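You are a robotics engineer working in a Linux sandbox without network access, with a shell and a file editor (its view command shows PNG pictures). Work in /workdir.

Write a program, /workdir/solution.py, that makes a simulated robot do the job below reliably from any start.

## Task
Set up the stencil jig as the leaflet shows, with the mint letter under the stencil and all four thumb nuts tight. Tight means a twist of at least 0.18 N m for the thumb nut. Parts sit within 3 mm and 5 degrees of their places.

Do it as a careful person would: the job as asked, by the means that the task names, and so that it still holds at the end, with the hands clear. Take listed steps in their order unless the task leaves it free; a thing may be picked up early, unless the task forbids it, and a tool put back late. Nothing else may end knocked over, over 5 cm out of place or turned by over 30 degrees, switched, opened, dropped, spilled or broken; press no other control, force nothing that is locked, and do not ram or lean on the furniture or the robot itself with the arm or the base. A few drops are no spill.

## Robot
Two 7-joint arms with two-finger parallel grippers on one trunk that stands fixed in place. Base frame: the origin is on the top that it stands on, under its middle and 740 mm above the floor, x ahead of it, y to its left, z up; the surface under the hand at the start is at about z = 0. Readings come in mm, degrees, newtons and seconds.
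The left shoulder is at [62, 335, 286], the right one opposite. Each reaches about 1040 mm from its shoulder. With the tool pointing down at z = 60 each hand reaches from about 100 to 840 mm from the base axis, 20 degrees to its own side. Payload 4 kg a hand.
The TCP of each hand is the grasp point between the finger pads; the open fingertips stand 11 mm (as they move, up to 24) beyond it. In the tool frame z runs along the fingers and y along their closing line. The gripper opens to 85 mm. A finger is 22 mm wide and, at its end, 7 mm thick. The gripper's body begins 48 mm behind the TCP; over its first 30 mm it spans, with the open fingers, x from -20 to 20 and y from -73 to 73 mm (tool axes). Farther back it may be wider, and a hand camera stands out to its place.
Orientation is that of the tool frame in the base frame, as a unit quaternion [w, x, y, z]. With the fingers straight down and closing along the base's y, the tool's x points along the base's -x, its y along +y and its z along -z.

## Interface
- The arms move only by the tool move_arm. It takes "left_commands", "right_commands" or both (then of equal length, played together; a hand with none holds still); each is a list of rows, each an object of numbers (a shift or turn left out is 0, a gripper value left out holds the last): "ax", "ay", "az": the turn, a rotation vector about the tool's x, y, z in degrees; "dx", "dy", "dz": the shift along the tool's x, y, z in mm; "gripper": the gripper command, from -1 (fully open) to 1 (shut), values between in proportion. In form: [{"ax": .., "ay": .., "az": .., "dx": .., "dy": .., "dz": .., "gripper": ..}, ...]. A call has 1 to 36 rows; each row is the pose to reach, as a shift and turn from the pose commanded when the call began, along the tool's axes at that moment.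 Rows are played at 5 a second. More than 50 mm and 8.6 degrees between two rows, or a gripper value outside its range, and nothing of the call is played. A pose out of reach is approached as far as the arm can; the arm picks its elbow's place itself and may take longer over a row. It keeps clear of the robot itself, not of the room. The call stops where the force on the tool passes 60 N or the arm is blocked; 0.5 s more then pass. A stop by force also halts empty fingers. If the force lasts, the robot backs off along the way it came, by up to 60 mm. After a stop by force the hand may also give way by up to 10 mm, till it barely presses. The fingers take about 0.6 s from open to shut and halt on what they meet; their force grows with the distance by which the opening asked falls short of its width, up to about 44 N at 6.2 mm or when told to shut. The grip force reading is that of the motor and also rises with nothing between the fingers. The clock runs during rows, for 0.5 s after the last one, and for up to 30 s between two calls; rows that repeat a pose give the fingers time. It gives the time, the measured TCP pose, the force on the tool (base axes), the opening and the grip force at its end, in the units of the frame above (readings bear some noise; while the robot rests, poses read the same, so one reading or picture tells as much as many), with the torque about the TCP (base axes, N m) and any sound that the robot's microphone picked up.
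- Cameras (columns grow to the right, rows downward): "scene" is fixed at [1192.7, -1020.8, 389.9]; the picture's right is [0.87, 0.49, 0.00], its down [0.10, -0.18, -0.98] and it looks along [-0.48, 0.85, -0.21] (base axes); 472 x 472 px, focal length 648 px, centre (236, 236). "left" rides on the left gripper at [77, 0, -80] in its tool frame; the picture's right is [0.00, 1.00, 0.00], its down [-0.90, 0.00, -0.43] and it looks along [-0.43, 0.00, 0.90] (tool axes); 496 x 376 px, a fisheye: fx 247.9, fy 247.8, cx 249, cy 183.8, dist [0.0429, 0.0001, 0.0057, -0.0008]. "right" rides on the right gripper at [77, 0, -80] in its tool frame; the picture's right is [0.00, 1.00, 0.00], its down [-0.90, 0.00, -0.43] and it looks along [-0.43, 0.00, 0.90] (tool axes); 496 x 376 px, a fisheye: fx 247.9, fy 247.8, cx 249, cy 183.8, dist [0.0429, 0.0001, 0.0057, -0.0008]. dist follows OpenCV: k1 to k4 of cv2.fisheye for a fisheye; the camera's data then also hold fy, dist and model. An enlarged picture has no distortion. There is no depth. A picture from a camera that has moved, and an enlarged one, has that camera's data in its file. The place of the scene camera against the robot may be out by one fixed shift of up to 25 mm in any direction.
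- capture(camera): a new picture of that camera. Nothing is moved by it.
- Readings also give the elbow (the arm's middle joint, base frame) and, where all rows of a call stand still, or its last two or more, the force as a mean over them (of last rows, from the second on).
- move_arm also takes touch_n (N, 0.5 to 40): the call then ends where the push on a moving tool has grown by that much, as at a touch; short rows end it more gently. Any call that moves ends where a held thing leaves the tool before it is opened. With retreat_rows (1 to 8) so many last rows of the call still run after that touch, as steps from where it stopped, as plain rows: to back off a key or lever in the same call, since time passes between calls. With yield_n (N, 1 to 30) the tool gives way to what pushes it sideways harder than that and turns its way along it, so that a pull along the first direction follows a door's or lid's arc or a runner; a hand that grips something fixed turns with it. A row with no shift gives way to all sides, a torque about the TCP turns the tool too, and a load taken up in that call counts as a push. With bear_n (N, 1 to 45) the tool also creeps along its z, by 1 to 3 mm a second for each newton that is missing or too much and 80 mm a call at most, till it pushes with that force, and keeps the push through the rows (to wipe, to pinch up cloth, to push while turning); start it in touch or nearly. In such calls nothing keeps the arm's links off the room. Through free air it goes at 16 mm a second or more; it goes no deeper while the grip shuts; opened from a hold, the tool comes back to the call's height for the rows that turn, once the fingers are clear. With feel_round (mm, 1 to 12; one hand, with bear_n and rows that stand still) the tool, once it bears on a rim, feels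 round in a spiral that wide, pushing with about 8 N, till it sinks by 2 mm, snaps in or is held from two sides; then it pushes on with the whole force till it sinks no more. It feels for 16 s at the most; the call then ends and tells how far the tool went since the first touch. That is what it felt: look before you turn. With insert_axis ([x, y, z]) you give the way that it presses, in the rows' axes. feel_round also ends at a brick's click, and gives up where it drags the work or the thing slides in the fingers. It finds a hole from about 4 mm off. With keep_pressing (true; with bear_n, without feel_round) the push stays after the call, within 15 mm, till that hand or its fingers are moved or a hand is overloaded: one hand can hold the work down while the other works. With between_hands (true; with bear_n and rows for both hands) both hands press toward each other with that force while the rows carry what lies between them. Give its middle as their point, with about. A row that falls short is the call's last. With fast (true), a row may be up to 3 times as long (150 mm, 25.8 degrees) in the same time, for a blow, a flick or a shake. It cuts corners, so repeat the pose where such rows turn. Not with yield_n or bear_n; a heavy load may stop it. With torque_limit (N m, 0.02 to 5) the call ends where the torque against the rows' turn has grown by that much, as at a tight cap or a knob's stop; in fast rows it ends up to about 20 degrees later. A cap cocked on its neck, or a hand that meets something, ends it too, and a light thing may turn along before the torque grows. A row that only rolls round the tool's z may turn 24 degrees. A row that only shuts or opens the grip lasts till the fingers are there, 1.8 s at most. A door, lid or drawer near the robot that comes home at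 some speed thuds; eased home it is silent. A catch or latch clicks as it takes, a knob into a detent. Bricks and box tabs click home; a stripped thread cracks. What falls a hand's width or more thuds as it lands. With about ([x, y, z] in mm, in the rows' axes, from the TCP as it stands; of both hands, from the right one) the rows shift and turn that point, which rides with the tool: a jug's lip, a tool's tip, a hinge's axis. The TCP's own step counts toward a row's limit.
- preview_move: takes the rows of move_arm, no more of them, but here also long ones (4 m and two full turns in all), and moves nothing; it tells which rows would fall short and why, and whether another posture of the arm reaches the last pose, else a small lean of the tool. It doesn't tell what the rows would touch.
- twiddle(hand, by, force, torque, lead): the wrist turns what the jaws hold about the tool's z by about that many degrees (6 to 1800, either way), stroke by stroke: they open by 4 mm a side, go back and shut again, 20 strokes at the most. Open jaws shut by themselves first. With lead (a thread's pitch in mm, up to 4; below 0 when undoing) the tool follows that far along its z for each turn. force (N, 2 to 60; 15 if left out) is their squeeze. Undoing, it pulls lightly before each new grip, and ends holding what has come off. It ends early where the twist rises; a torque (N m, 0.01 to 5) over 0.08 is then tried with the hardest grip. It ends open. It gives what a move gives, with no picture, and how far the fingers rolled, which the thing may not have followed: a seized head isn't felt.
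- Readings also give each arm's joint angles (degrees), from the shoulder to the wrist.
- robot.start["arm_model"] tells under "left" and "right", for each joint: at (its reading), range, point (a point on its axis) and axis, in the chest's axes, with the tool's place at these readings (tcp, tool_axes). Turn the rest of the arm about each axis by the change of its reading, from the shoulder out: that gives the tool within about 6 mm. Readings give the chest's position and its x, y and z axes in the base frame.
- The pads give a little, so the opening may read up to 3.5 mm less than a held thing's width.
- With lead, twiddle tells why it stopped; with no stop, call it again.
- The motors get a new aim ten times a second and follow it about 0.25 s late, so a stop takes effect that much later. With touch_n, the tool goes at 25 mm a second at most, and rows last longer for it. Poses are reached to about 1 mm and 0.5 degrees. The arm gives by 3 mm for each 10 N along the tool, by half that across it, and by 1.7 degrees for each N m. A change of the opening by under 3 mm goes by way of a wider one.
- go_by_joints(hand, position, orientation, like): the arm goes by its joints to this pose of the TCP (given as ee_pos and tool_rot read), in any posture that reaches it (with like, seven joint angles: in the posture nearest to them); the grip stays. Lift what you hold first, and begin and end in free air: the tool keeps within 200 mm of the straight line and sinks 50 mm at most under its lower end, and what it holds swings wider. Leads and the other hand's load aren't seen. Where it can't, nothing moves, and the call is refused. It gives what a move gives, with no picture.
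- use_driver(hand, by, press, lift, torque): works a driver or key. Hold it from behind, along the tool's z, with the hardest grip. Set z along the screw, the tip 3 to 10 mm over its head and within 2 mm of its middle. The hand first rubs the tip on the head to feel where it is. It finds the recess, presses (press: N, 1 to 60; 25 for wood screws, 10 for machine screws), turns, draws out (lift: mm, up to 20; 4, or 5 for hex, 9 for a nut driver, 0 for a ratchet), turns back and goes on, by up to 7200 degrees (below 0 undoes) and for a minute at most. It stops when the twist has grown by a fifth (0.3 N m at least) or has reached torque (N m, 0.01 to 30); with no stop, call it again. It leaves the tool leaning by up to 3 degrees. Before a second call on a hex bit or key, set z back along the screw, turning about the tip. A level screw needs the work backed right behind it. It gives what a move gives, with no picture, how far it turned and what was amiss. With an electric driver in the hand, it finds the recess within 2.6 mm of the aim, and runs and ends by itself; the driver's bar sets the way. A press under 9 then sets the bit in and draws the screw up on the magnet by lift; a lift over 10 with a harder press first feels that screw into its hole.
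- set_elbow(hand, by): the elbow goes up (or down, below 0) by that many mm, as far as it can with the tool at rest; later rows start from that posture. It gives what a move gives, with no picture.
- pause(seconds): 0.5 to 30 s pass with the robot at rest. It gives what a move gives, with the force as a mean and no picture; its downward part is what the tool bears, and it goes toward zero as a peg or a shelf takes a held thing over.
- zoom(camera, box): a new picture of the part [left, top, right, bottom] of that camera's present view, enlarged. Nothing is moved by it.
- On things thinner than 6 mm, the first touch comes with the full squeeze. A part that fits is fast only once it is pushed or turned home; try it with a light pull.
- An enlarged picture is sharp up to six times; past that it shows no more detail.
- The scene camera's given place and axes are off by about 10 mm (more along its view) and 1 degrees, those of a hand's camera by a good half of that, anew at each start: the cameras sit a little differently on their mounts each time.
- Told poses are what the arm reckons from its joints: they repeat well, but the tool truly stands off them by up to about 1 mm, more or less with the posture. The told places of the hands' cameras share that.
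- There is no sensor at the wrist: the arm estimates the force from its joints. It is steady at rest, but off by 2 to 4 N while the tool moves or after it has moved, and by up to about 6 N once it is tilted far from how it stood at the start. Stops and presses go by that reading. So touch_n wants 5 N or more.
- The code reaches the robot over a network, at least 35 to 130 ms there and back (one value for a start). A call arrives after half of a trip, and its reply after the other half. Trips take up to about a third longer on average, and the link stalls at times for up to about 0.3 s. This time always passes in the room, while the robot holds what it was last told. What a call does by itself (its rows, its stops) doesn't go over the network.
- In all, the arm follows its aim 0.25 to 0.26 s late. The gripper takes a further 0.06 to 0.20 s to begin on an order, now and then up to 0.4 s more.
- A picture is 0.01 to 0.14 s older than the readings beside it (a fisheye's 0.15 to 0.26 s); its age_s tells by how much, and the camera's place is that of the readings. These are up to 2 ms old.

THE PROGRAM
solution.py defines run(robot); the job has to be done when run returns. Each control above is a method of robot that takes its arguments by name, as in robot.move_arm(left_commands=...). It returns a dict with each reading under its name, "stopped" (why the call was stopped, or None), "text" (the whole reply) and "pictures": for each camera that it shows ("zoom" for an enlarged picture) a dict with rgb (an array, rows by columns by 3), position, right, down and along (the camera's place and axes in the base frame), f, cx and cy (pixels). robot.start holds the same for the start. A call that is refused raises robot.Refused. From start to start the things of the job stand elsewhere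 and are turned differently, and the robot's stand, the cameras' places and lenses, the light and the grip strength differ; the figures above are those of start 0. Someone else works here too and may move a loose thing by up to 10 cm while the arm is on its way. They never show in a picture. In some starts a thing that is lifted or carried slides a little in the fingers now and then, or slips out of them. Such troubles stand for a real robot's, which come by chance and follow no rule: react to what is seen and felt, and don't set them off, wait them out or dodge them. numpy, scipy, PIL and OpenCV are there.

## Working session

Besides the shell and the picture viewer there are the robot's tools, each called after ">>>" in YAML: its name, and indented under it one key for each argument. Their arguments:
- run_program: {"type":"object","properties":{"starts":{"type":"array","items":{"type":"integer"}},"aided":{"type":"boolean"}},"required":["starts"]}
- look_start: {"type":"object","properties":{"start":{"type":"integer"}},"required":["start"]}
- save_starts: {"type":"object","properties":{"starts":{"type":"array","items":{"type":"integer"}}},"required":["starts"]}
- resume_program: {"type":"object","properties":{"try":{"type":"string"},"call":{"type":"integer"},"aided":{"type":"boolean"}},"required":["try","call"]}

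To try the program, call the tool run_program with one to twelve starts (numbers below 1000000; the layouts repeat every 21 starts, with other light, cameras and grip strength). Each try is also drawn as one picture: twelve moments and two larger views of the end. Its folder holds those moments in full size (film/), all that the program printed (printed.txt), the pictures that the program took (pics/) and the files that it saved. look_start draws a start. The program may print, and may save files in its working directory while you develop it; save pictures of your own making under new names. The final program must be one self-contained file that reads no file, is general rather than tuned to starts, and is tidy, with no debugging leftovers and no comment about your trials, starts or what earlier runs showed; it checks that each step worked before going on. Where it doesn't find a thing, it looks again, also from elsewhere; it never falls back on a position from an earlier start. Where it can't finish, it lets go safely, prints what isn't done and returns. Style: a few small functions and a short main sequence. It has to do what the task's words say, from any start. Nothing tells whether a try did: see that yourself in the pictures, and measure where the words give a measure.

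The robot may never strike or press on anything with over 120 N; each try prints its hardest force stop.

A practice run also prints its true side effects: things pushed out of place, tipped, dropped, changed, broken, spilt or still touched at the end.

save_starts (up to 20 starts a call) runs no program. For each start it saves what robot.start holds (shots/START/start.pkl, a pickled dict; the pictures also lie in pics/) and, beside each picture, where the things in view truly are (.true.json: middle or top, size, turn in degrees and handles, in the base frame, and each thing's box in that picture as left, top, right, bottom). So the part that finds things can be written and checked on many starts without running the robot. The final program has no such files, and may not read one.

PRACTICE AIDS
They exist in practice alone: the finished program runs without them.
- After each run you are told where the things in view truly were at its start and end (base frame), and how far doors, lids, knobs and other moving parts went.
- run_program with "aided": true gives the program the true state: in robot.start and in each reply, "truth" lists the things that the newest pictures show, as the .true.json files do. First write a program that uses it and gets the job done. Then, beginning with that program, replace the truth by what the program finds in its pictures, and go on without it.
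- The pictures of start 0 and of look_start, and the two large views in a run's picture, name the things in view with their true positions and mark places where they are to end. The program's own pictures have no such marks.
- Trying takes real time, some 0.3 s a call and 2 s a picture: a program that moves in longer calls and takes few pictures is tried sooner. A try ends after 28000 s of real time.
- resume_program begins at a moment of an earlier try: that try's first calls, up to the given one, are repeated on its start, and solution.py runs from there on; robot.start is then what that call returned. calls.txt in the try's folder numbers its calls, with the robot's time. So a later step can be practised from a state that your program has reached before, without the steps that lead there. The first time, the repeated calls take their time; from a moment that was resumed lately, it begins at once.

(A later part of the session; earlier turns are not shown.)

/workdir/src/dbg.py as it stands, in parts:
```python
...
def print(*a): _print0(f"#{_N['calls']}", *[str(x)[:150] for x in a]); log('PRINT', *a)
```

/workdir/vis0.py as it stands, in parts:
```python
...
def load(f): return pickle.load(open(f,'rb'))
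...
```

```bash
cd /workdir && cat src/b_arm.py src/c_job.py
```

```text
# ---------------------------------------------------------------- an arm

class Arm:
    """One arm with its hand and camera, moved by poses in the base frame."""

    def __init__(self, robot, name, readings):
        self.robot, self.name, self.readings = robot, name, readings
        self.side = 1 if name == "left" else -1
        self.aim = self.tool      # the commanded pose, from which rows count
        self.mount = np.eye(4)
        self.took_at = None       # where it gripped what it holds

    def read(self, what):
        return np.array(self.readings[f"{self.name}_{what}"], float)

    @property
    def tool(self):
        m = pose(*self.read("ee_pos"))
        m[:3, :3] = Rotation.from_quat(np.roll(self.read("tool_rot"), -1)).as_matrix()
        return m

    @property
    def gap(self):
        return float(self.read("finger_gap"))

    def call(self, control, **arguments):
        reply = getattr(self.robot, control)(**arguments)
        self.readings.update(reply)
        miss = numbers(inv(self.aim) @ self.tool)
        self.aim = self.aim @ pose(*np.where(abs(miss) > 1.5, miss, miss / 4))
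        return reply

    def play(self, rows, **options):
        return self.call("move_arm", **{f"{self.name}_commands": rows}, **options)

    def move(self, *goals, step=40.0, settle=0, gap=None, **options):
        """Goes through the goals on straight lines; gives the reason if it was stopped."""
        poses = [self.aim]
        for goal in goals:
            start = poses[-1]
            change = numbers(inv(start) @ goal)
            count = int(max(norm(change[:3]) / step, norm(change[3:]) / 8)) + 1
            poses += [start @ pose(*change * (k + 1) / count) for k in range(count)]
        poses = poses[1:] + poses[-1:] * settle
        while poses:
            batch, poses = poses[:36], poses[36:]
            changes = [numbers(inv(self.aim) @ goal).tolist() for goal in batch]
            rows = [dict(zip(("dx", "dy", "dz", "ax", "ay", "az"), change)) for change in changes]
            if gap is not None:
                rows[0]["gripper"] = 1 - 2 * float(gap) / 85
            self.aim = batch[-1]
            stopped = self.play(rows, **options)["stopped"]
            if stopped:
                return stopped
        return None

    def set_gap(self, gap):
        self.play([{"gripper": 1 - 2 * float(gap) / 85}])

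    def look(self):
        picture = self.robot.capture(camera=self.name)["pictures"][self.name]
        return View(picture, self.tool, self.gap, self.mount)

    def look_closer(self, view, points, margin=20):
        """An enlarged view of these points, which the given view shows."""
        pixels = view.project(points)
        size = view.rgb.shape[1::-1]
        low = np.clip(pixels.min(axis=0) - margin, 0, np.subtract(size, 40))
        high = np.clip(pixels.max(axis=0) + margin, low + 40, size)
        reply = self.robot.zoom(camera=self.name, box=[int(value) for value in (*low, *high)])
        return View(reply["pictures"]["zoom"], self.tool, self.gap, self.mount)


# ---------------------------------------------------------------- getting about

LANE = 430        # x from which on a hand passes the leaflet safely


def go(arm, *goals, **options):
    stopped = arm.move(*goals, **options)
    if stopped:
        raise Failure(f"the {arm.name} arm was {stopped}")


def travel(arm, goal, lowest=130, **options):
    """Goes up, across along the lane, and down to the goal."""
    height = max(arm.aim[2, 3], goal[2, 3], lowest)
    path = [at_height(arm.aim, height), at_height(goal, height)]
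    if abs(goal[1, 3] - arm.aim[1, 3]) > 50:
        path[1:1] = [pose(x=LANE - end[0, 3]) @ end for end in path if end[0, 3] < LANE]
    go(arm, *path, goal, settle=1, **options)


def get_ready(arm):
    """Brings the arm out to its side, elbow up and camera away from the leaflet."""
    go(arm, at_height(arm.aim, 380))
    arm.aim = pointing_down(LANE, arm.side * 380, 380)
    arm.call("go_by_joints", hand=arm.name, position=arm.aim[:3, 3].tolist(),
             orientation=[0, 1, 0, 0], like=[0, 10, 0, 80, 0, 90, 0])


def park(arm):
    spot = pointing_down(480, arm.side * 460, 290)
    if norm(numbers(inv(spot) @ arm.aim)) > 10:
        travel(arm, spot)


@dataclass
class Job:
    arm: Arm              # the one at work
    idle: Arm
    done: list
    jig: np.ndarray = None
    setbacks: int = 0     # in the present step

    def use(self, side):
        """Gives the arm on this side, with the other one out of its way."""
        if side != self.arm.side:
            park(self.arm)
            self.arm, self.idle = self.idle, self.arm
        return self.arm


# ---------------------------------------------------------------- finding things

MOUNT_LEEWAY = (10, 10, 10, 1, 1, 1)


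def find_jig(arm):
    for x, y, turn in ((500, 0, 0), (520, 120, -20), (480, -120, 20)):
        travel(arm, pointing_down(x, arm.side * y, 290, turn))
        view = arm.look()
        for jig in detect(JIG, [view], 0, FREE, (12,)):
            if jig[0, 3] > LANE - 100:
                return pose(*jig[:2, 3], JIG.height, rz=heading(jig)), view
    raise Failure("the jig can't be found")


def calibrate(arm):
    """Works out the true mount of the hand's camera from views of the jig; gives the jig."""
    jig, view = find_jig(arm)
    views = [view]
    for y, z, turn in ((-90, 195, 0), (0, 135, -85), (0, 115, 0), (0, 135, 85), (90, 195, 0)):
        go(arm, jig @ pointing_down(0, y * arm.side, z, turn * arm.side), settle=1)
        views.append(arm.look())
    for reach in (20, 3):
        jig, support = fit(JIG, views, jig, reach=reach, mount_leeway=MOUNT_LEEWAY)
    if support < 0.7:
        raise Failure(f"the {arm.name} camera's views of the jig don't agree")
    arm.mount = view.mount
    return jig


def is_installed(job, part, view, placed):
    """Whether what was seen at this pose is one of the parts that are in place already."""
    eye = view.camera[:3, 3]
    sight = (placed[:3, 3] - eye) / norm(placed[:3, 3] - eye)
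    return any(other is part and norm(np.cross(sight, (job.jig @ place)[:3, 3] - eye)) < 18
               for other, place in job.done)


def follow_jig(job, views, leeway, *covers):
    """Measures the jig anew, by those of its edges that no part hides."""
    for view in views:
        view.covers = [(part, job.jig @ place) for part, place in job.done] + list(covers)
    jig, support = fit(JIG, views, job.jig, leeway, 5)
    for view in views:
        view.covers = []
    if support < 0.55:
        raise Failure("the jig is not where it was")
    job.jig = jig


def loose_parts(job, part, view):
    """Such parts on the table, and after a setback also those that lie on something or askew."""
    found = [placed for placed in detect(part, [view]) if not overlaps(JIG, job.jig, placed[:3, 3])]
    found.sort(key=lambda placed: -job.arm.side * placed[1, 3])
    if job.setbacks:
        go(job.arm, pose(-30, job.arm.side * 70, -40) @ job.arm.aim, settle=1)
        views = [view, job.arm.look()]
        fallen = [placed for floor in (8, 26, 44, 60)
                  for placed in detect(part, views, floor, ASKEW, (16, 6))]
        found = [placed for placed in fallen if not lies_on_table(part, placed)] + found
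    return [placed for placed in found if not is_installed(job, part, view, placed)]


def lies_on_table(part, placed):
    return placed[2, 3] < part.height + 4


def search(job, part):
    """Looks for a loose part, from one place after another."""
    first = job.arm.side
    for x, y, z, turn in ((500, 0, 290, 0), (480, 300, 290, 0), (560, 130, 220, 0), (460, 330, 240, 60)):
        for side in (first, -first)[:2 if y else 1]:
            arm = job.use(side)
            travel(arm, pointing_down(x, job.jig[1, 3] + side * y, z, side * turn))
            view = arm.look()
            if not y:
                follow_jig(job, [view], LYING)
            found = loose_parts(job, part, view)
            if found:
                return found[0]
    raise Failure(f"no loose {part.name} can be found")


def inspect(job, part, expected, leeway, reach):
    """Measures the part, and the jig along with it, from where the hand is."""
    arm = job.arm
    view = arm.look()
    points = apply(expected, part.points)
    x, y, _ = apply(inv(arm.tool), points).T
    views = [view, arm.look_closer(view, points[(x > -45) & (abs(y) < 50)])]
    placed, support = fit(part, views, expected, leeway, reach)
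    if support < part.evidence:
        raise Failure(f"the {part.name} is not where it should be")
    follow_jig(job, views, (2, 2, 0, 0, 0, 0.7), (part, placed))
    return placed


# ---------------------------------------------------------------- handling a part

IN_HAND = (5, 1.5, 3, 1, 4, 1.5)
NUDGES = ((0, 0), (0, 0), (1.3, 0), (-1.3, 0), (0, 1.3), (0, -1.3))


def facing(arm, placed):
    """Of the two equal poses of a part, the one that turns the camera to the arm's own side."""
    return placed if -50 < arm.side * heading(placed) <= 130 else placed @ pose(rz=180)


def grip_on(arm, part):
    """The tool's pose in the part's frame, with the fingertips 3 mm over its foot."""
    x, y = {RAIL: (-10, 0), FRAME: (15, 62 * arm.side)}.get(part, (0, 0))
    return pointing_down(x, y, 3 - part.height + fingertip(part.width))


def grasp(job, part, placed):
    """The tool's pose for taking a part, upright as far as the fingers allow."""
    along = (0, 0, 0.3, -0.3)[job.setbacks % 4] * np.max(part.outline) * (part is not NUT)
    tool = placed @ pose(x=along) @ grip_on(job.arm, part)
    return tool @ pose(ry=np.degrees(np.arctan(tool[2, 0] / tool[2, 2])))


def pick(job, part, placed):
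    """Takes the part; gives its pose in the tool frame."""
    arm, views = job.arm, []
    placed, flat = facing(arm, placed), lies_on_table(part, placed)
    travel(arm, grasp(job, part, placed) @ pose(z=-100), gap=part.width + 13)
    for reach, height in ((12, 25), (4, 0)):
        views.append(arm.look())
        placed, support = fit(part, views[-1:] if flat else views, placed,
                              LYING if flat else ASKEW, reach)
        if support < part.evidence:
            raise Failure(f"the {part.name} is no longer where it was")
        goal = grasp(job, part, placed) @ pose(z=-height)
        arm.move(goal, settle=1, touch_n=10)
        if arm.tool[2, 3] - goal[2, 3] > part.height - 9:
            raise Failure(f"the fingers don't get round the {part.name}")
    arm.set_gap(0)
    if abs(arm.gap - part.width) > 4:
        arm.set_gap(part.width + 13)
        raise Failure(f"the grip missed the {part.name}")
    if flat or arm.took_at is None:
        arm.took_at = arm.aim
    return inv(arm.tool) @ placed


def check_grip(arm, part, held):
    if arm.gap < part.width - 5:
        raise Failure(f"the {part.name} has slipped out")
    if tilt(held) > 9:
        raise Failure(f"the {part.name} is askew in the fingers")


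def misfit(part, placed, goal):
    """The largest sideways miss at the foot of the part's holes, or else of its outline."""
    points = np.pad(np.array(part.holes or part.outline), ((0, 0), (0, 1))) - [0, 0, part.height]
    return norm((apply(placed, points) - apply(goal, points))[:, :2], axis=1).max()


def line_up(job, part, held, spot):
    """Brings the held part to this spot over the jig; gives its pose in the tool frame."""
    arm = job.arm
    for tolerance in np.arange(0.5, 1.5, 0.13):
        placed = inspect(job, part, arm.tool @ held, IN_HAND, 10)
        held, goal = inv(arm.tool) @ placed, job.jig @ spot
        check_grip(arm, part, held)
        if misfit(part, placed, goal) < tolerance and abs(placed[2, 3] - goal[2, 3]) < 2.5:
            return held
        go(arm, pose(z=5) @ goal @ inv(held), goal @ inv(held), step=15, settle=1)
    raise Failure(f"the {part.name} doesn't line up")


def lower(job, held, place, step):
    """Lowers the held part till it rests; gives how far it then is above its place."""
    def above():
        return (inv(job.jig @ place) @ job.arm.tool @ held)[2, 3]

    job.arm.move(pose(z=-above() - 2) @ job.arm.aim, step=step, touch_n=9)
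    return above()


def sets_down(job, held, place):
    return lower(job, held, place, 3) < 2.5


def finds_thread(job, held, place):
    """A nut that is on its stud sinks 2 mm deeper than one that rests on the stud's tip."""
    arm, centred = job.arm, job.arm.aim
    go(arm, centred @ pose(y=4.5))
    on_tip = lower(job, held, place, 1.5)
    go(arm, centred @ pose(y=4.5), centred @ pose(z=-4), centred, settle=1)
    return on_tip - lower(job, held, place, 1.5) > 1.1


def put(job, part, held, place):
    """Carries the held part over the jig and lowers it into its place."""
    arm = job.arm
    check_grip(arm, part, held)
    over = job.jig @ at_height(place, STUD_HEIGHT + 22 + part.height) @ inv(held)
    travel(arm, over, over[2, 3] + 2.5 * tilt(arm.aim), step=25)
    check_grip(arm, part, held)
    entry = {STOP: PIN_HEIGHT, LETTER: STOP.height}.get(part, STUD_HEIGHT)
    spot = at_height(place, entry + 4 + part.height)
    for nudge in NUDGES:
        held = line_up(job, part, held, pose(*nudge) @ spot)
        lined_up = arm.aim
        if (finds_thread if part is NUT else sets_down)(job, held, place):
            return
        go(arm, lined_up, step=8, settle=1)
    raise Failure(f"the {part.name} doesn't go down into its place")


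def holds_something(arm):
    return arm.gap > 8 and arm.read("grip_force") > 8


def put_back(arm):
    """Sets what the hand holds down where it was taken."""
    if holds_something(arm):
        travel(arm, pose(z=70) @ arm.took_at, 160, step=25)
        arm.move(arm.took_at, touch_n=10)
    if arm.read("grip_force") > 8:
        arm.set_gap(arm.gap + 10)


def check(job, part, place):
    """Lifts the open hand off the part and sees that it is in its place."""
    go(job.arm, pose(z=45) @ job.arm.aim, step=20, settle=1)
    placed = inspect(job, part, job.jig @ place, (2, 2, 2, 1, 1, 1), 5)
    miss = numbers(inv(job.jig @ place) @ placed)
    log('  RESULT', part.name, sv(miss), misfit(part, placed, job.jig @ place))
    if misfit(part, placed, job.jig @ place) > (1.6 if part is LETTER else 2.6) or abs(miss[2]) > 3:
        raise Failure(f"the {part.name} is off its place")


# ---------------------------------------------------------------- the thumb nuts

def turn_nut(job, place, by, torque):
    """Gives how far the fingers turned and whether they met this torque."""
    arm = job.arm
    reply = arm.call("twiddle", hand=arm.name, by=by, torque=torque, lead=1.0)
    if "nothing" in str(reply["stopped"]):
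        raise Failure("the thumb nut has left its stud")
    seated = job.jig @ place @ grip_on(arm, NUT)
    go(arm, pointing_down(*arm.tool[:2, 3], seated[2, 3] + 2))
    return reply["fingers rolled"], "rose" in str(reply["stopped"])


def tighten(job, place):
    turned = 0
    for _ in range(7):
        rolled, tight = turn_nut(job, place, 810, 0.25)
        turned += rolled
        if tight and (turned > 1800 or rolled < 10):
            break
    else:
        raise Failure("the thumb nut doesn't get tight")
    for _ in range(2):
        turn_nut(job, place, 60, 0.4)


# ---------------------------------------------------------------- the job

STEPS = ([(STOP, pose(x, 0, 16, rz=90)) for x in (72, -72)] + [(LETTER, pose(z=18))]
         + [(RAIL, pose(0, y, 18)) for y in (-61, 61)] + [(FRAME, pose(z=31))]
         + [(NUT, pose(*STUDS[k], 50)) for k in (1, 3, 2, 0)])


def install(job, part, place):
    placed = search(job, part)
    beside = placed[1, 3] - job.jig[1, 3]
    arm = job.use(np.sign(beside)) if abs(beside) > 140 else job.arm
    put(job, part, pick(job, part, placed), facing(arm, place))
    if part is NUT:
        tighten(job, place)
    else:
        arm.set_gap(part.width + 9)
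    check(job, part, facing(arm, place))


def recover(job):
    """Frees the hand and sees where the jig is now."""
    put_back(job.arm)
    job.jig = find_jig(job.arm)[0]


def persist(job, step):
    for job.setbacks in range(7):
        try:
            if job.setbacks:
                recover(job)
            return install(job, *step)
        except Failure as trouble:
            print(f"Setback: {trouble}.")
    raise Failure(f"the {step[0].name} could not be put in its place")


def run(robot):
    readings = dict(robot.start)
    job = Job(Arm(robot, "right", readings), Arm(robot, "left", readings), [])
    try:
        get_ready(job.idle)
        get_ready(job.arm)
        for side in (-1, 1):
            job.jig = calibrate(job.use(side))
        for step in STEPS:
            persist(job, step)
            job.done.append(step)
    except (Failure, robot.Refused) as trouble:
        print(f"Giving up: {trouble}.")
        print("Not done:", ", ".join(part.name for part, _ in STEPS[len(job.done):]))
    put_back(job.arm)
    park(job.arm)
```

```bash
cd /workdir && cat src/dbg.py src/x5.py src/x4.py; cat rep.py lg.py show.py; ls runs | tail -30
```

```text
import pickle, time as _time, sys as _sys
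np.set_printoptions(suppress=True, precision=2, linewidth=200)
_log = open('log.txt', 'w')
_N = {'calls': 0, 'pics': 0}
def log(*a): print(*a, file=_log); _log.flush()
def sv(v): return '[' + ' '.join(f'{x:.2f}'.rstrip('0').rstrip('.') for x in v) + ']'
def sp(m): return sv(numbers(m))
def st(m):
    e = Rotation.from_matrix((m @ pose(rx=180))[:3, :3]).as_euler('zyx', degrees=True)[::-1]
    return sv(np.r_[m[:3, 3], e].round(1))
def _who():
    f = _sys._getframe(2); n = []
    while f and len(n) < 2:
        if f.f_code.co_name not in ('play', 'go', 'move', 'call', '_call', '<listcomp>', '_fit', '_detect'): n.append(f.f_code.co_name)
        f = f.f_back
    return '<'.join(n)
_call0 = Arm.call
def _call(self, control, **a):
    r = _call0(self, control, **a); _N['calls'] += 1
    extra = [l for l in r['text'].split('\n') if not l.startswith(('left_', 'right_', 'chest', 't:', 'left joints allow', 'right joints allow'))]
    extra = [e.replace("; the commanded pose now lies on the row's line, as far along as the tool got", '').replace('the force on the tool changed by as much as was asked', 'TOUCH') for e in extra]
    opts = {k: v for k, v in a.items() if not k.endswith('commands') and k != 'hand'}
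    log(f"#{_N['calls']} t{r.get('t')} {self.name[0]} {_who()}", st(self.tool), 'F', sv(self.read('wrist_force')), 'T', sv(self.read('torque')), 'gap', self.gap, float(self.read('grip_force')), opts or '', extra or '')
    return r
Arm.call = _call
_init0 = View.__init__
def _init(self, picture, tool, gap, mount):
    _init0(self, picture, tool, gap, mount); _N['calls'] += 1; self.n = _N['calls']
    pickle.dump((picture, tool, gap, mount), open(f'v{self.n:03d}.pk', 'wb'))
View.__init__ = _init
_fit0 = fit
_fits = open('fits.pk', 'wb')
def _fit(part, views, guess, *a, **k):
    p, s = _fit0(part, views, guess, *a, **k)
    if _sys._getframe(1).f_code.co_name not in ('detect', '<listcomp>', '<genexpr>'):
        log('    fit', part.name, _who(), [v.n for v in views], sp(p), 'd', sp(inv(guess) @ p), round(float(s), 2))
        pickle.dump((part.name, [v.n for v in views], guess, p, a, k), _fits); _fits.flush()
    return p, s
fit = _fit
_detect0 = detect
def _detect(part, view, *a, **k):
    F = _detect0(part, view, *a, **k); log('    detect', part.name, [v.n for v in view], a[:1], [sp(f) for f in F]); return F
detect = _detect
_print0 = print
def log(*a): _print0(*a, file=_log); _log.flush()
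def print(*a): _print0(f"#{_N['calls']}", *[str(x)[:150] for x in a]); log('PRINT', *a)
# development only: lets go of each part once on its way, to exercise the recovery
_put0, _dropped, _rng = put, set(), []
def put(job, part, held, place):
    arm = job.arm
    if len(job.done) in _dropped: return _put0(job, part, held, place)
    _dropped.add(len(job.done))
    if not _rng: _rng.append(np.random.default_rng(int(abs(arm.mount[0, 3]) * 1e4)))
    over = job.jig @ at_height(place, STUD_HEIGHT + 22 + part.height) @ inv(held)
    up = at_height(arm.aim, over[2, 3]); f = _rng[0].uniform(0.1, 1)
    ch = numbers(inv(up) @ over); n = int(norm(ch[:3]) / 25) + 1; k = max(1, int(n * f))
    if part is STOP: go(arm, up); up = pose(x=max(0, LANE - up[0, 3])) @ up; ch = numbers(inv(up) @ over)
    go(arm, up)
    n = max(n, int(norm(ch[3:]) / 8) + 1)
    rows = [dict(zip(("dx", "dy", "dz", "ax", "ay", "az"), (ch * min(i + 1, n) / n).tolist())) for i in range(k + 3)]
    rows[k - 1]['gripper'] = 1 - 2 * (part.width + 4) / 85
    arm.aim = up @ pose(*ch * min(k + 3, n) / n); arm.play(rows); arm.call('pause', seconds=1.5)
    T = arm.robot.capture(camera='scene')['truth']
    key = part.name.split()[-1]
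    log('PRINT DROP', part.name, round(f, 2), [(t['centre'], t['yaw'], t['tilt']) for t in T if key in t['name'] and not any(norm(np.array(t['centre']) - (job.jig @ p)[:3, 3] + [0, 0, q.height / 2]) < 4 for q, p in job.done)])
    raise Failure('dropped')
def tighten(job, place):
    turn_nut(job, place, 270, 0.25)
_check0 = check
def check(job, part, place):
    if part is not NUT: _check0(job, part, place)
STEPS = STEPS[:7]
import sys,glob,re
for d in sorted(glob.glob('/workdir/runs/'+sys.argv[1]+'*')):
    L=open(d+'/log.txt').read().split('\n');print(d.split('/')[-1]);o=[]
    g=[float(m.group(1)) for l in L if 'set_gap<pick' in l for m in [re.search(r'gap \S+ (\S+)',l)]]
    print('  grip',max(g or [0]),'lineups',sum('line_up<put' in l and l.startswith('#') for l in L),'lowers',sum('lower<' in l and l.startswith('#') for l in L))
    n=0;zs=[]
    for l in L:
        if l.startswith('#'): n=l.split()[0]
        if 'lower<finds' in l: zs.append(float(re.search(r'\[\S+ \S+ (\S+)',l).group(1)))
        if 'lower<finds' in l and len(zs)%2==0: o.append(f'dz{zs[-2]-zs[-1]:.1f}')
        if 'rolled' in l: o.append(re.search(r'rolled: (-?\d+)',l).group(1)+('*' if 'rose' in l else '!' if 'stopped' in l else ''))
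        if 'RESULT' in l: o.append('%s:%.1f/%s'%(re.search(r'(\w+) \[',l).group(1),float(l.split()[-1]),re.search(r'\[\S+ \S+ (\S+)',l).group(1)))
        if 'heard' in l: o.append(n+re.search(r"heard[^']*",l).group(0))
        if 'PRINT' in l: o.append('\n    '+n+' '+l[6:230])
    print('  ',' '.join(o))
import sys,glob
d=glob.glob('/workdir/runs/'+sys.argv[1])[0];a,b=int(sys.argv[2]),int(sys.argv[3]);n=0
for l in open(d+'/log.txt'):
    if l.startswith('#'): n=int(l.split()[0][1:])
    if a<=n<=b: print(l.rstrip()[:int(sys.argv[4]) if len(sys.argv)>4 else 220])
import sys,pickle,glob
sys.path.insert(0,'/workdir/src')
from a_vision import *
import a_vision
from PIL import Image
np.set_printoptions(suppress=True,precision=2,linewidth=170)
PARTS={p.name:p for p in vars(a_vision).values() if isinstance(p,Part)}
def LV(run,n): return View(*pickle.load(open(f'{run}/v{n:03d}.pk','rb')))
def fits(run):
    f=open(run+'/fits.pk','rb');out=[]
    while True:
        try: out.append(pickle.load(f))
        except EOFError: return out
def draw(v,items,tag='',k=1):
    im=cv2.resize(v.rgb.astype(np.uint8),None,fx=k,fy=k,interpolation=cv2.INTER_CUBIC)
    for part,p in items:
        X=apply(p,part.points)
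        for (u,w),s in zip((v.project(X)+.5)*k-.5,v.shows(X)):
            if abs(u)<5e3 and abs(w)<5e3: cv2.circle(im,(int(u*8),int(w*8)),7,(0,255,0) if s else (255,0,255),-1,cv2.LINE_AA,3)
    cv2.putText(im,str(tag),(4,16),0,.6,(255,255,0),2);return im
def sheet(ims,cols=4,out='/workdir/v/a.png'):
    w=max(i.shape[1] for i in ims);h=max(i.shape[0] for i in ims);cols=min(cols,len(ims))
    M=Image.new('RGB',(w*cols,h*((len(ims)+cols-1)//cols)))
    for i,im in enumerate(ims): M.paste(Image.fromarray(im),((i%cols)*w,(i//cols)*h))
    M.save(out)
if __name__=='__main__':
    run=glob.glob('/workdir/runs/'+sys.argv[1])[0];F=fits(run);ims=[]
    for n in map(int,sys.argv[2:]):
        it={f[0]:f[3] for f in F if n in f[1]}
        ims.append(draw(LV(run,n),[(PARTS[k],p) for k,p in it.items()],n))
    sheet(ims)
003_start4
004_start4
005_start0
005_start14
005_start9
006_start1
007_start1
008_start1
009_start1
010_start1
011_start1
012_start1
013_start2
013_start3
013_start6
013_start7
014_start10
014_start11
014_start12
014_start3
014_start6
014_start8
015_start13
015_start15
015_start16
015_start18
015_start19
015_start20
```

```bash
cd /workdir && export OMP_NUM_THREADS=1 OPENBLAS_NUM_THREADS=1; python3 lg.py 015_start13 55 110 260
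```

```text
#55 t116.8 l put_back<recover [576.6 312.5 30.3 -0.1 -0.2 112.8] F [-1.1 1.2 6] T [-0.22 -0.08 -0.08] gap 22.0 23.9 {'touch_n': 10}
#56 t118.4 l set_gap<put_back [576.6 312.5 30.1 -0.1 -0.2 112.7] F [-1.1 0 0.1] T [-0.02 -0.22 -0.05] gap 32.0 0.1
#57 t123.8 l travel<find_jig [500.6 -0.9 286.4 0.3 0.2 -0.1] F [0.2 -0.1 -0.7] T [0.03 0 0.01] gap 32.0 0.0
    detect jig [58] (0,) ['[460.69 -30.51 26.91 0.05 0.02 0.11]']
#59 t126.2 l travel<search [500.8 -31 289.4 0.1 0 0.1] F [0.5 -1.6 -0.4] T [0.07 0.08 -0.04] gap 32.0 0.1
    fit jig follow_jig<search [60] [460.54 -30.04 26 0 0 0.1] d [-0.14 0.47 0 0 0 -0.01] 1.0
    detect end stop [60] () ['[574.77 316.09 16 0 0 -67.43]']
#61 t128.6 l loose_parts<search [470.1 38.8 249.7 -0 0 0.1] F [0.1 -0.5 -0.3] T [-0.14 0.08 0.08] gap 32.0 0.1
    detect end stop [60, 62] (8,) ['[574.63 310.24 22.46 -3.24 0.59 -67.98]']
    detect end stop [60, 62] (26,) ['[574.01 300.8 32.56 -8.25 1.54 -68.92]']
    detect end stop [60, 62] (44,) ['[573.04 284.69 48.88 -12.02 2.57 -69.34]']
    detect end stop [60, 62] (60,) []
#63 t137.0 l travel<pick [575.8 321.9 132.8 -1.1 2.7 111.8] F [0 0.6 0] T [-0.14 -0.12 0.02] gap 34.8 0.0
    fit end stop pick<install [64] [575.89 315.44 16.7 1.41 0.44 112.73] d [4.47 -3.4 -5.5 -1.88 -2.01 0.76] 1.0
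#65 t141.3 l pick<install [572.4 325 52.8 -0.6 1 112.7] F [-0.1 -1.7 0.6] T [0.21 -0.09 0.06] gap 34.8 0.0 {'touch_n': 10}
    fit end stop pick<install [64, 66] [576.39 315.53 16.38 -0.43 -1.37 112.67] d [-0.11 -0.5 -0.31 -2.14 0.45 -0.05] 1.0
#67 t143.3 l pick<install [571.4 324.8 27.9 0.5 -1.1 112.7] F [0.2 0.4 0.1] T [-0.12 -0.03 -0.07] gap 34.8 0.0 {'touch_n': 10}
#68 t144.6 l set_gap<pick [571.6 324.9 28.4 0.5 -1.1 112.7] F [0.6 -0.2 0.7] T [-0.07 0.02 -0.06] gap 22.0 23.6
#69 t148.9 l travel<put [535.1 8.4 117.4 0 -0.2 91.8] F [0.4 -0.6 -0.9] T [-0.11 -0.22 -0.18] gap 0.0 18.9  ['stopped in row 19 (left hand): the held thing left the tool; the commanded pose is now the measured one']
PRINT Setback: the left arm was stopped in row 19 (left hand): the held thing left the tool; the commanded pose is now the measured one.
#70 t149.9 l set_gap<put_back [535.8 9.9 117.5 -0.1 -0.1 91.9] F [0.1 -1 -0.4] T [0.01 -0.29 -0.2] gap 10.0 0.0
#71 t154.4 l travel<find_jig [500.2 0.2 290.3 0.2 -0.1 0.3] F [-1.2 0.9 0.3] T [-0.16 -0.19 -0.15] gap 10.0 0.1
    detect jig [72] (0,) ['[460.82 -30.24 26.85 0.12 0.05 0.05]']
#73 t156.4 l travel<search [499.9 -29.7 290.4 0.2 -0.1 0] F [0.1 -0.7 -0.8] T [0.13 -0.1 -0.15] gap 10.0 0.0
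    fit jig follow_jig<search [74] [460.74 -29.89 26 0 0 0.02] d [-0.08 0.35 0 0 0 -0.04] 0.97
    detect end stop [74] () ['[553.67 90.58 16 0 0 78.65]']
#75 t158.9 l loose_parts<search [469.6 41.1 250.2 0.1 -0.1 0] F [0.7 -0.4 -0.5] T [0 0.14 -0.22] gap 10.0 0.1
    detect end stop [74, 76] (8,) ['[555.57 82.29 43.96 7.47 8.4 78.77]']
    detect end stop [74, 76] (26,) ['[555.49 82.34 43.85 5.1 6.51 78.89]']
    detect end stop [74, 76] (44,) ['[555.41 82.36 43.89 3 4.95 78.96]']
    detect end stop [74, 76] (60,) ['[555.25 82.37 44.1 0 2.77 79.07]']
#77 t167.1 l travel<pick [572.7 68.4 153.2 2 10.4 78.6] F [-1.5 -1.5 0.2] T [0.07 -0.27 -0.05] gap 34.8 0.0
    fit end stop pick<install [78] [558.51 83.82 50.25 11.71 -1.52 77.31] d [1.89 -1.43 6.71 -2.75 -9.66 -0.62] 0.96
#79 t170.9 l pick<install [560.6 71.2 84.5 1.6 7.7 78.2] F [0 -0.3 0.3] T [-0.14 -0.08 -0.06] gap 34.8 0.1 {'touch_n': 10}
    fit end stop pick<install [78, 80] [557.06 83 45.79 4.56 -1.74 78.13] d [-1.73 0.65 -4.39 -5.25 4.03 0.71] 1.0
#81 t173.1 l pick<install [554.7 72 57 0.3 2.2 78.1] F [0.2 -0.6 0.4] T [0 -0.13 -0.09] gap 34.8 0.0 {'touch_n': 10}
#82 t174.2 l set_gap<pick [554.9 72 56.3 0.3 2.2 78.1] F [0.2 -0.4 2.3] T [-0.1 -0.11 -0.06] gap 22.5 23.8
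#83 t176.8 l travel<put [532.7 -40.3 113.8 -4.1 -0.1 90] F [1.4 -1.7 0.4] T [0.16 0.17 0.08] gap 22.5 24.2
    fit end stop inspect<line_up [84, 85] [533.71 -31.13 99.13 -3.68 3.07 90.41] d [-1.28 -0.74 -3.41 -0.38 4.21 0.35] 0.94
    fit jig follow_jig<inspect [84, 85] [460.81 -30.07 26 0 0 0.08] d [0.07 -0.19 0 0 0 0.07] 0.97
#86 t178.9 l line_up<put [532.5 -40.5 73.8 0.1 0.2 89.5] F [-0.2 -1.1 -0.9] T [-0.08 -0.3 0.14] gap 22.5 23.5
    fit end stop inspect<line_up [87, 88] [533.36 -30.44 59.61 -0.08 -0.52 89.92] d [-0.15 0.16 -0.23 -0.31 -0.36 -0.04] 0.91
    fit jig follow_jig<inspect [87, 88] [460.82 -30.25 26 0 0 0.04] d [0.01 -0.18 0 0 0 -0.04] 1.0
#89 t180.6 l line_up<put [532.2 -39.8 74.4 0 0.6 89.8] F [0.2 -0.2 -0.2] T [-0.16 -0.2 -0.01] gap 22.5 23.6
    fit end stop inspect<line_up [90, 91] [533.15 -29.87 60.17 -0.07 -0.33 90.19] d [-0.12 -0.25 -0.02 -0.28 0.04 -0.05] 0.91
    fit jig follow_jig<inspect [90, 91] [461.06 -30.58 26 0 0 -0.02] d [0.24 -0.33 0 0 0 -0.06] 1.0
#92 t182.2 l line_up<put [532.3 -40.3 74 -0.2 1.1 89.8] F [0 -0.2 1.2] T [-0.13 -0.14 -0.06] gap 22.5 23.8
    fit end stop inspect<line_up [93, 94] [533 -30.55 59.72 0.04 -0 90.19] d [-0.14 0.13 -0.01 -0.2 -0.02 -0.01] 0.91
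    fit jig follow_jig<inspect [93, 94] [460.97 -30.73 26 0 0 0.04] d [-0.09 -0.15 0 0 0 0.06] 1.0
#95 t184.7 l lower<sets_down [532.3 -40.3 56 -0.1 1.2 89.8] F [0.6 0.2 3] T [-0.05 0.21 0.06] gap 22.0 23.4 {'touch_n': 9}
#96 t185.7 l set_gap<install [532 -40.6 54.1 0 0.6 89.8] F [0.7 -0.2 0.8] T [-0.06 0.13 0.01] gap 31.2 0.0
#97 t187.2 l check<check [532 -40.9 99.3 0 0.6 89.8] F [-0.1 0 1.1] T [-0.18 -0.05 -0.09] gap 31.2 0.1
    fit end stop inspect<check [98, 99] [532.85 -30.37 41.91 0.38 -0.21 89.96] d [0.3 0.12 -0.09 0.11 -0.38 -0.09] 1.0
    fit jig follow_jig<inspect [98, 99] [460.81 -30.27 26 0 0 0.1] d [-0.16 0.47 0 0 0 0.06] 1.0
  RESULT end stop [-0.23 -0.04 -0.09 0.11 -0.38 -0.14] 0.14337456619104785
#100 t192.0 l travel<search [500.4 -30.1 290.2 0.2 0 0.2] F [0.2 -1.2 0.2] T [0.08 0 -0.02] gap 31.2 0.1
    fit jig follow_jig<search [101] [460.71 -30.24 26 0 0 0.11] d [-0.1 0.03 0 0 0 0.01] 1.0
    detect end stop [101] () []
#102 t195.9 l travel<search [480.7 270.5 290.2 -0 0 0.1] F [1 -2.1 0.1] T [0.04 -0.05 -0.1] gap 31.2 0.0
    detect end stop [103] () ['[261.98 269.79 16 0 0 69.12]']
#104 t200.8 l travel<pick [262.2 270.6 127.2 -0.3 0.2 69.1] F [0.6 0.5 0.6] T [0 -0.04 0.01] gap 35.2 0.0
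    fit end stop pick<install [105] [262.12 269.2 16 0 0 69.41] d [-0.5 -0.33 0 0 0 0.3] 1.0
#106 t208.7 l pick<install [264.1 269 71 0.2 0.3 69.2] F [-0.6 -0.2 0.4] T [-0.17 -0.15 -0.13] gap 35.2 0.0 {'touch_n': 10} ['left hand out of reach, approached as far as the arm can: row 2 (row 2: joint 4 at its end (1 is at the shoulder); short by 20.0 mm an
PRINT Setback: the fingers don't get round the end stop.
#107 t213.7 l travel<find_jig [499.7 -0.2 289.2 -0.1 0.3 -0.3] F [-0.4 0.3 0.4] T [-0.38 -0.21 -0.11] gap 35.2 0.1
    detect jig [108] (0,) ['[460.84 -30.01 26.45 -0.05 -0.05 0.12]']
#109 t215.7 l travel<search [500 -30.2 289.2 0.1 0.1 0.1] F [0.3 -0.8 0.1] T [0.01 -0.14 -0.2] gap 35.2 0.1
    fit jig follow_jig<search [110] [460.54 -30.1 26 0 0 0.1] d [-0.31 -0.09 0 0 0 -0.02] 0.99
    detect end stop [110] () []
```

```bash
cd /workdir && python3 lg.py 015_start13 106 106 1200; python3 lg.py 015_start18 68 112 300; python3 - <<'E'
import pickle
s=pickle.load(open('shots/0/start.pkl','rb'))
print(s['arm_model']['left'])
E
```

```text
#106 t208.7 l pick<install [264.1 269 71 0.2 0.3 69.2] F [-0.6 -0.2 0.4] T [-0.17 -0.15 -0.13] gap 35.2 0.0 {'touch_n': 10} ['left hand out of reach, approached as far as the arm can: row 2 (row 2: joint 4 at its end (1 is at the shoulder); short by 20.0 mm and 0.0 degrees)']
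PRINT Setback: the fingers don't get round the end stop.
#69 t125.9 l travel<park [480.8 459.9 289.7 -0 0 0.1] F [0.9 -0.1 -0.1] T [-0.07 0.03 0.03] gap 30.7 0.1
#70 t128.3 r travel<search [479.6 -228.1 290 -0 -0.1 -0.1] F [0.1 -1.7 -1.4] T [0.54 -0.14 0.17] gap 85.2 0.1
    detect end stop [71] () []
#72 t131.7 r travel<park [480 -460.4 290 -0 -0.1 -0.2] F [0 1.2 -2] T [-0.2 -0.08 0.15] gap 85.2 0.0
#73 t134.4 l travel<search [559.8 201 219.3 -0 0.1 0.1] F [-0.5 0.6 -0.8] T [-0.17 -0.08 -0.08] gap 30.7 0.0
    detect end stop [74] () ['[521.12 55.86 16 0 0 -89.63]']
#75 t138.0 l travel<park [480.8 460.4 289.7 -0 0 0] F [1.1 -1.1 -0.6] T [0.17 0.05 0.1] gap 30.7 0.0
#76 t141.6 r travel<search [559 -59.1 219.6 -0.2 -0 0.2] F [-0.3 0.4 -1.1] T [0.02 -0.09 0.23] gap 85.2 0.0
    detect end stop [77] () []
#78 t146.1 r travel<park [479.5 -459.8 289.7 -0.1 -0 0.2] F [-0.4 0.7 -1.8] T [-0.09 -0.24 0.18] gap 85.2 0.0
#79 t149.1 l travel<search [460.6 401.1 239.7 -0.2 0 59.9] F [0.2 0.4 1.7] T [-0.1 -0.01 -0.04] gap 30.7 0.0
    detect end stop [80] () []
#81 t153.3 l travel<park [480.7 459.5 289.6 0.2 0.2 0.1] F [-1.2 -1 -1.4] T [-0.02 -0.21 0.06] gap 30.7 0.2
#82 t156.3 r travel<search [460 -258.6 239.7 -0.2 0.1 -60] F [0.4 1.1 0.3] T [0.03 0.06 0.24] gap 85.2 0.0
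    detect end stop [83] () []
PRINT Setback: no loose end stop can be found.
#84 t160.1 r travel<find_jig [499.8 0.2 290.3 -0 0.2 0] F [-1.2 1.3 -1] T [-0.04 -0.13 0] gap 85.2 0.1
    detect jig [85] (0,) ['[461.18 69.91 26.24 0.11 0.03 -0.02]']
#86 t162.2 r travel<search [500.1 70.1 290.7 0 0.2 -0.1] F [0.5 -0.6 -1.1] T [0.09 0.04 0.15] gap 85.2 0.0
    fit jig follow_jig<search [87] [461.27 70.34 26 0 0 -0.02] d [0.09 0.44 0 0 0 -0.01] 1.0
    detect end stop [87] () []
#88 t164.6 r loose_parts<search [470.2 -0.6 250.5 0.1 0.2 -0.1] F [-1.2 -1 -1] T [0.04 -0.22 0.17] gap 85.2 0.0
    detect end stop [87, 89] (8,) []
    detect end stop [87, 89] (26,) []
    detect end stop [87, 89] (44,) []
    detect end stop [87, 89] (60,) []
#90 t172.0 r travel<search [480 -229.9 290.7 0.2 0 0] F [-2.5 -0.6 -0.7] T [0.38 -0.43 0.22] gap 85.2 0.1
    detect end stop [91] () []
#92 t174.4 r loose_parts<search [450.4 -299.9 250.5 0.2 -0.1 0] F [-1.3 0.1 -1.6] T [0.12 0 0.21] gap 85.2 0.0
    detect end stop [91, 93] (8,) []
    detect end stop [91, 93] (26,) []
    detect end stop [91, 93] (44,) ['[312.73 214.58 68.81 -9.63 0.14 77.5]']
    detect end stop [91, 93] (60,) ['[323.29 195.96 81.82 -11.34 0.95 80.34]']
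#94 t181.3 r travel<park [480.4 -460 290.1 0.2 0 0] F [-0.2 0.2 -0.9] T [0 -0.09 0.09] gap 85.2 0.0
#95 t185.9 l travel<pick [299.7 218.8 179.5 -1.5 -6.5 77.9] F [-0.5 -1.2 1.1] T [0.11 -0.13 -0.03] gap 34.7 0.1
    fit end stop pick<install [96] [306.57 216 68.43 -6 -3.66 84.23] d [0.06 6.33 0.39 0.17 -5.24 6.36] 0.31
PRINT Setback: the end stop is no longer where it was.
#97 t190.4 l travel<find_jig [499.8 0.2 290.1 0 0.1 -0.2] F [0.7 0 0.2] T [-0.1 0.04 0.12] gap 34.7 0.0
    detect jig [98] (0,) ['[459.55 70.85 26.45 -0.14 0.18 0.15]']
#99 t192.4 l travel<search [498.9 70.7 290.7 -0.1 0.1 -0.1] F [-0.3 -1.1 0.6] T [0.1 -0.16 0.07] gap 34.7 0.1
    fit jig follow_jig<search [100] [459.81 71.02 26 0 0 0.11] d [0.26 0.16 0 0 0 -0.04] 1.0
    detect end stop [100] () []
#101 t194.7 l loose_parts<search [469.4 140.7 250.7 -0.1 0.1 -0.1] F [-0.2 -1.1 -0.8] T [0.08 -0.04 -0.08] gap 34.7 0.0
    detect end stop [100, 102] (8,) []
    detect end stop [100, 102] (26,) []
    detect end stop [100, 102] (44,) []
    detect end stop [100, 102] (60,) []
#103 t201.1 l travel<search [479.9 371.5 290.1 -0.1 -0.1 0.1] F [0.1 -0.2 0] T [-0.08 -0.02 0.07] gap 34.7 0.0
    detect end stop [104] () []
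#105 t203.4 l loose_parts<search [449.4 440.9 250.3 -0.1 -0 0.1] F [-0.5 -1.1 -0.8] T [0.15 -0.12 0.03] gap 34.7 0.1
    detect end stop [104, 106] (8,) ['[531.26 67.37 38.95 -0.7 1.89 -89.68]']
    detect end stop [104, 106] (26,) ['[531.41 71.37 42.99 -0.67 1.93 -89.46]']
    detect end stop [104, 106] (44,) ['[531.4 75.31 46.89 2.34 -0.78 -89.36]']
    detect end stop [104, 106] (60,) ['[532.15 93.57 67.81 16.93 -8.46 -88.84]']
#107 t208.5 l travel<park [480.1 459.8 289.7 -0.1 -0.1 0.1] F [-0.5 -0.9 0.2] T [0.09 -0.09 0.07] gap 34.7 0.1
#108 t210.8 r travel<search [479.9 -228.1 289.1 -0.1 0.1 0.1] F [-0.3 1 -0.2] T [-0.09 0.09 0.2] gap 85.2 0.1
    detect end stop [109] () []
#110 t213.1 r loose_parts<search [450.1 -299.6 249.9 -0 0 0] F [-0.9 0.8 -1.5] T [0.03 -0.26 0.24] gap 85.2 0.0
    detect end stop [109, 111] (8,) []
    detect end stop [109, 111] (26,) []
    detect end stop [109, 111] (44,) ['[312.47 215.94 68.1 -9.21 0.78 78.81]']
    detect end stop [109, 111] (60,) ['[323.44 195.91 81.9 -11.12 0.76 80.16]']
#112 t219.9 r travel<park [480 -460.3 289.7 -0 0 0.1] F [-0.5 0.2 -1.9] T [0.12 -0.16 0.2] gap 85.2 0.0
{'at': [21.66, 34.89, 54.75, 75.31, -28.02, 83.6, -149.01], 'range': [[-175.0, 175.0], [-126.0, 126.0], [-175.0, 175.0], [2.0, 145.0], [-175.0, 175.0], [-117.0, 117.0], [-175.0, 175.0]], 'point': [[60.0, 330.0, -128.3], [62.0, 335.0, 0.0], [176.2, 296.5, 172.6], [290.6, 247.1, 342.2], [470.8, 348.7, 316.0], [561.2, 402.8, 304.2], [561.3, 402.7, 136.7]], 'axis': [[0.0, 0.0, -1.0], [0.3691, 0.9294, 0.0], [0.5316, -0.2111, 0.8202], [-0.4095, 0.7837, 0.4671], [0.852, 0.5116, -0.1114], [-0.5147, 0.8574, 0.0003], [0.0, 0.0003, -1.0]], 'slides': [False, False, False, False, False, False, False], 'tcp': [561.3, 402.7, -5.3], 'tool_axes': [[-1.0, 0.0002, 0.0],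 [0.0002, 1.0, 0.0003], [0.0, 0.0003, -1.0]]}
```

```bash
cd /workdir && python3 lg.py 015_start18 62 68 200; python3 show.py 015_start18 66 68 74 80 91 93 96 106
```

```text
#62 t114.7 l check<check [532 70.3 97.4 6.4 -0.1 90.3] F [-0.1 0.2 -0.4] T [-0.12 -0.07 0.04] gap 30.7 0.1
    fit end stop inspect<check [63, 64] [531.79 70.72 41.59 0.16 -0.08 90.35] d [-0.25 -0.01 -0.41 0.06 -0.15 0.18] 0.98
    fit jig follow_jig<inspect [63, 64] [459.72 70.71 26 0 0 0.15] d [-0.05 -0.05 0 0 0 -0.02] 1.0
  RESULT end stop [-0.18 -0.07 -0.41 0.06 -0.15 0.2] 0.18609325756988984
#65 t119.3 l travel<search [499.7 70.8 289.6 0.2 -0.1 0.2] F [0.8 0.3 1] T [-0.1 0.14 0.21] gap 30.7 0.0
    fit jig follow_jig<search [66] [460.01 70.96 26 0 0 0.18] d [0.29 0.25 0 0 0 0.04] 1.0
    detect end stop [66] () []
#67 t123.2 l travel<search [481 371.3 289.5 -0 0 -0.5] F [0.9 -0.8 -0.4] T [-0.01 0.03 0.1] gap 30.7 0.1
    detect end stop [68] () []
```

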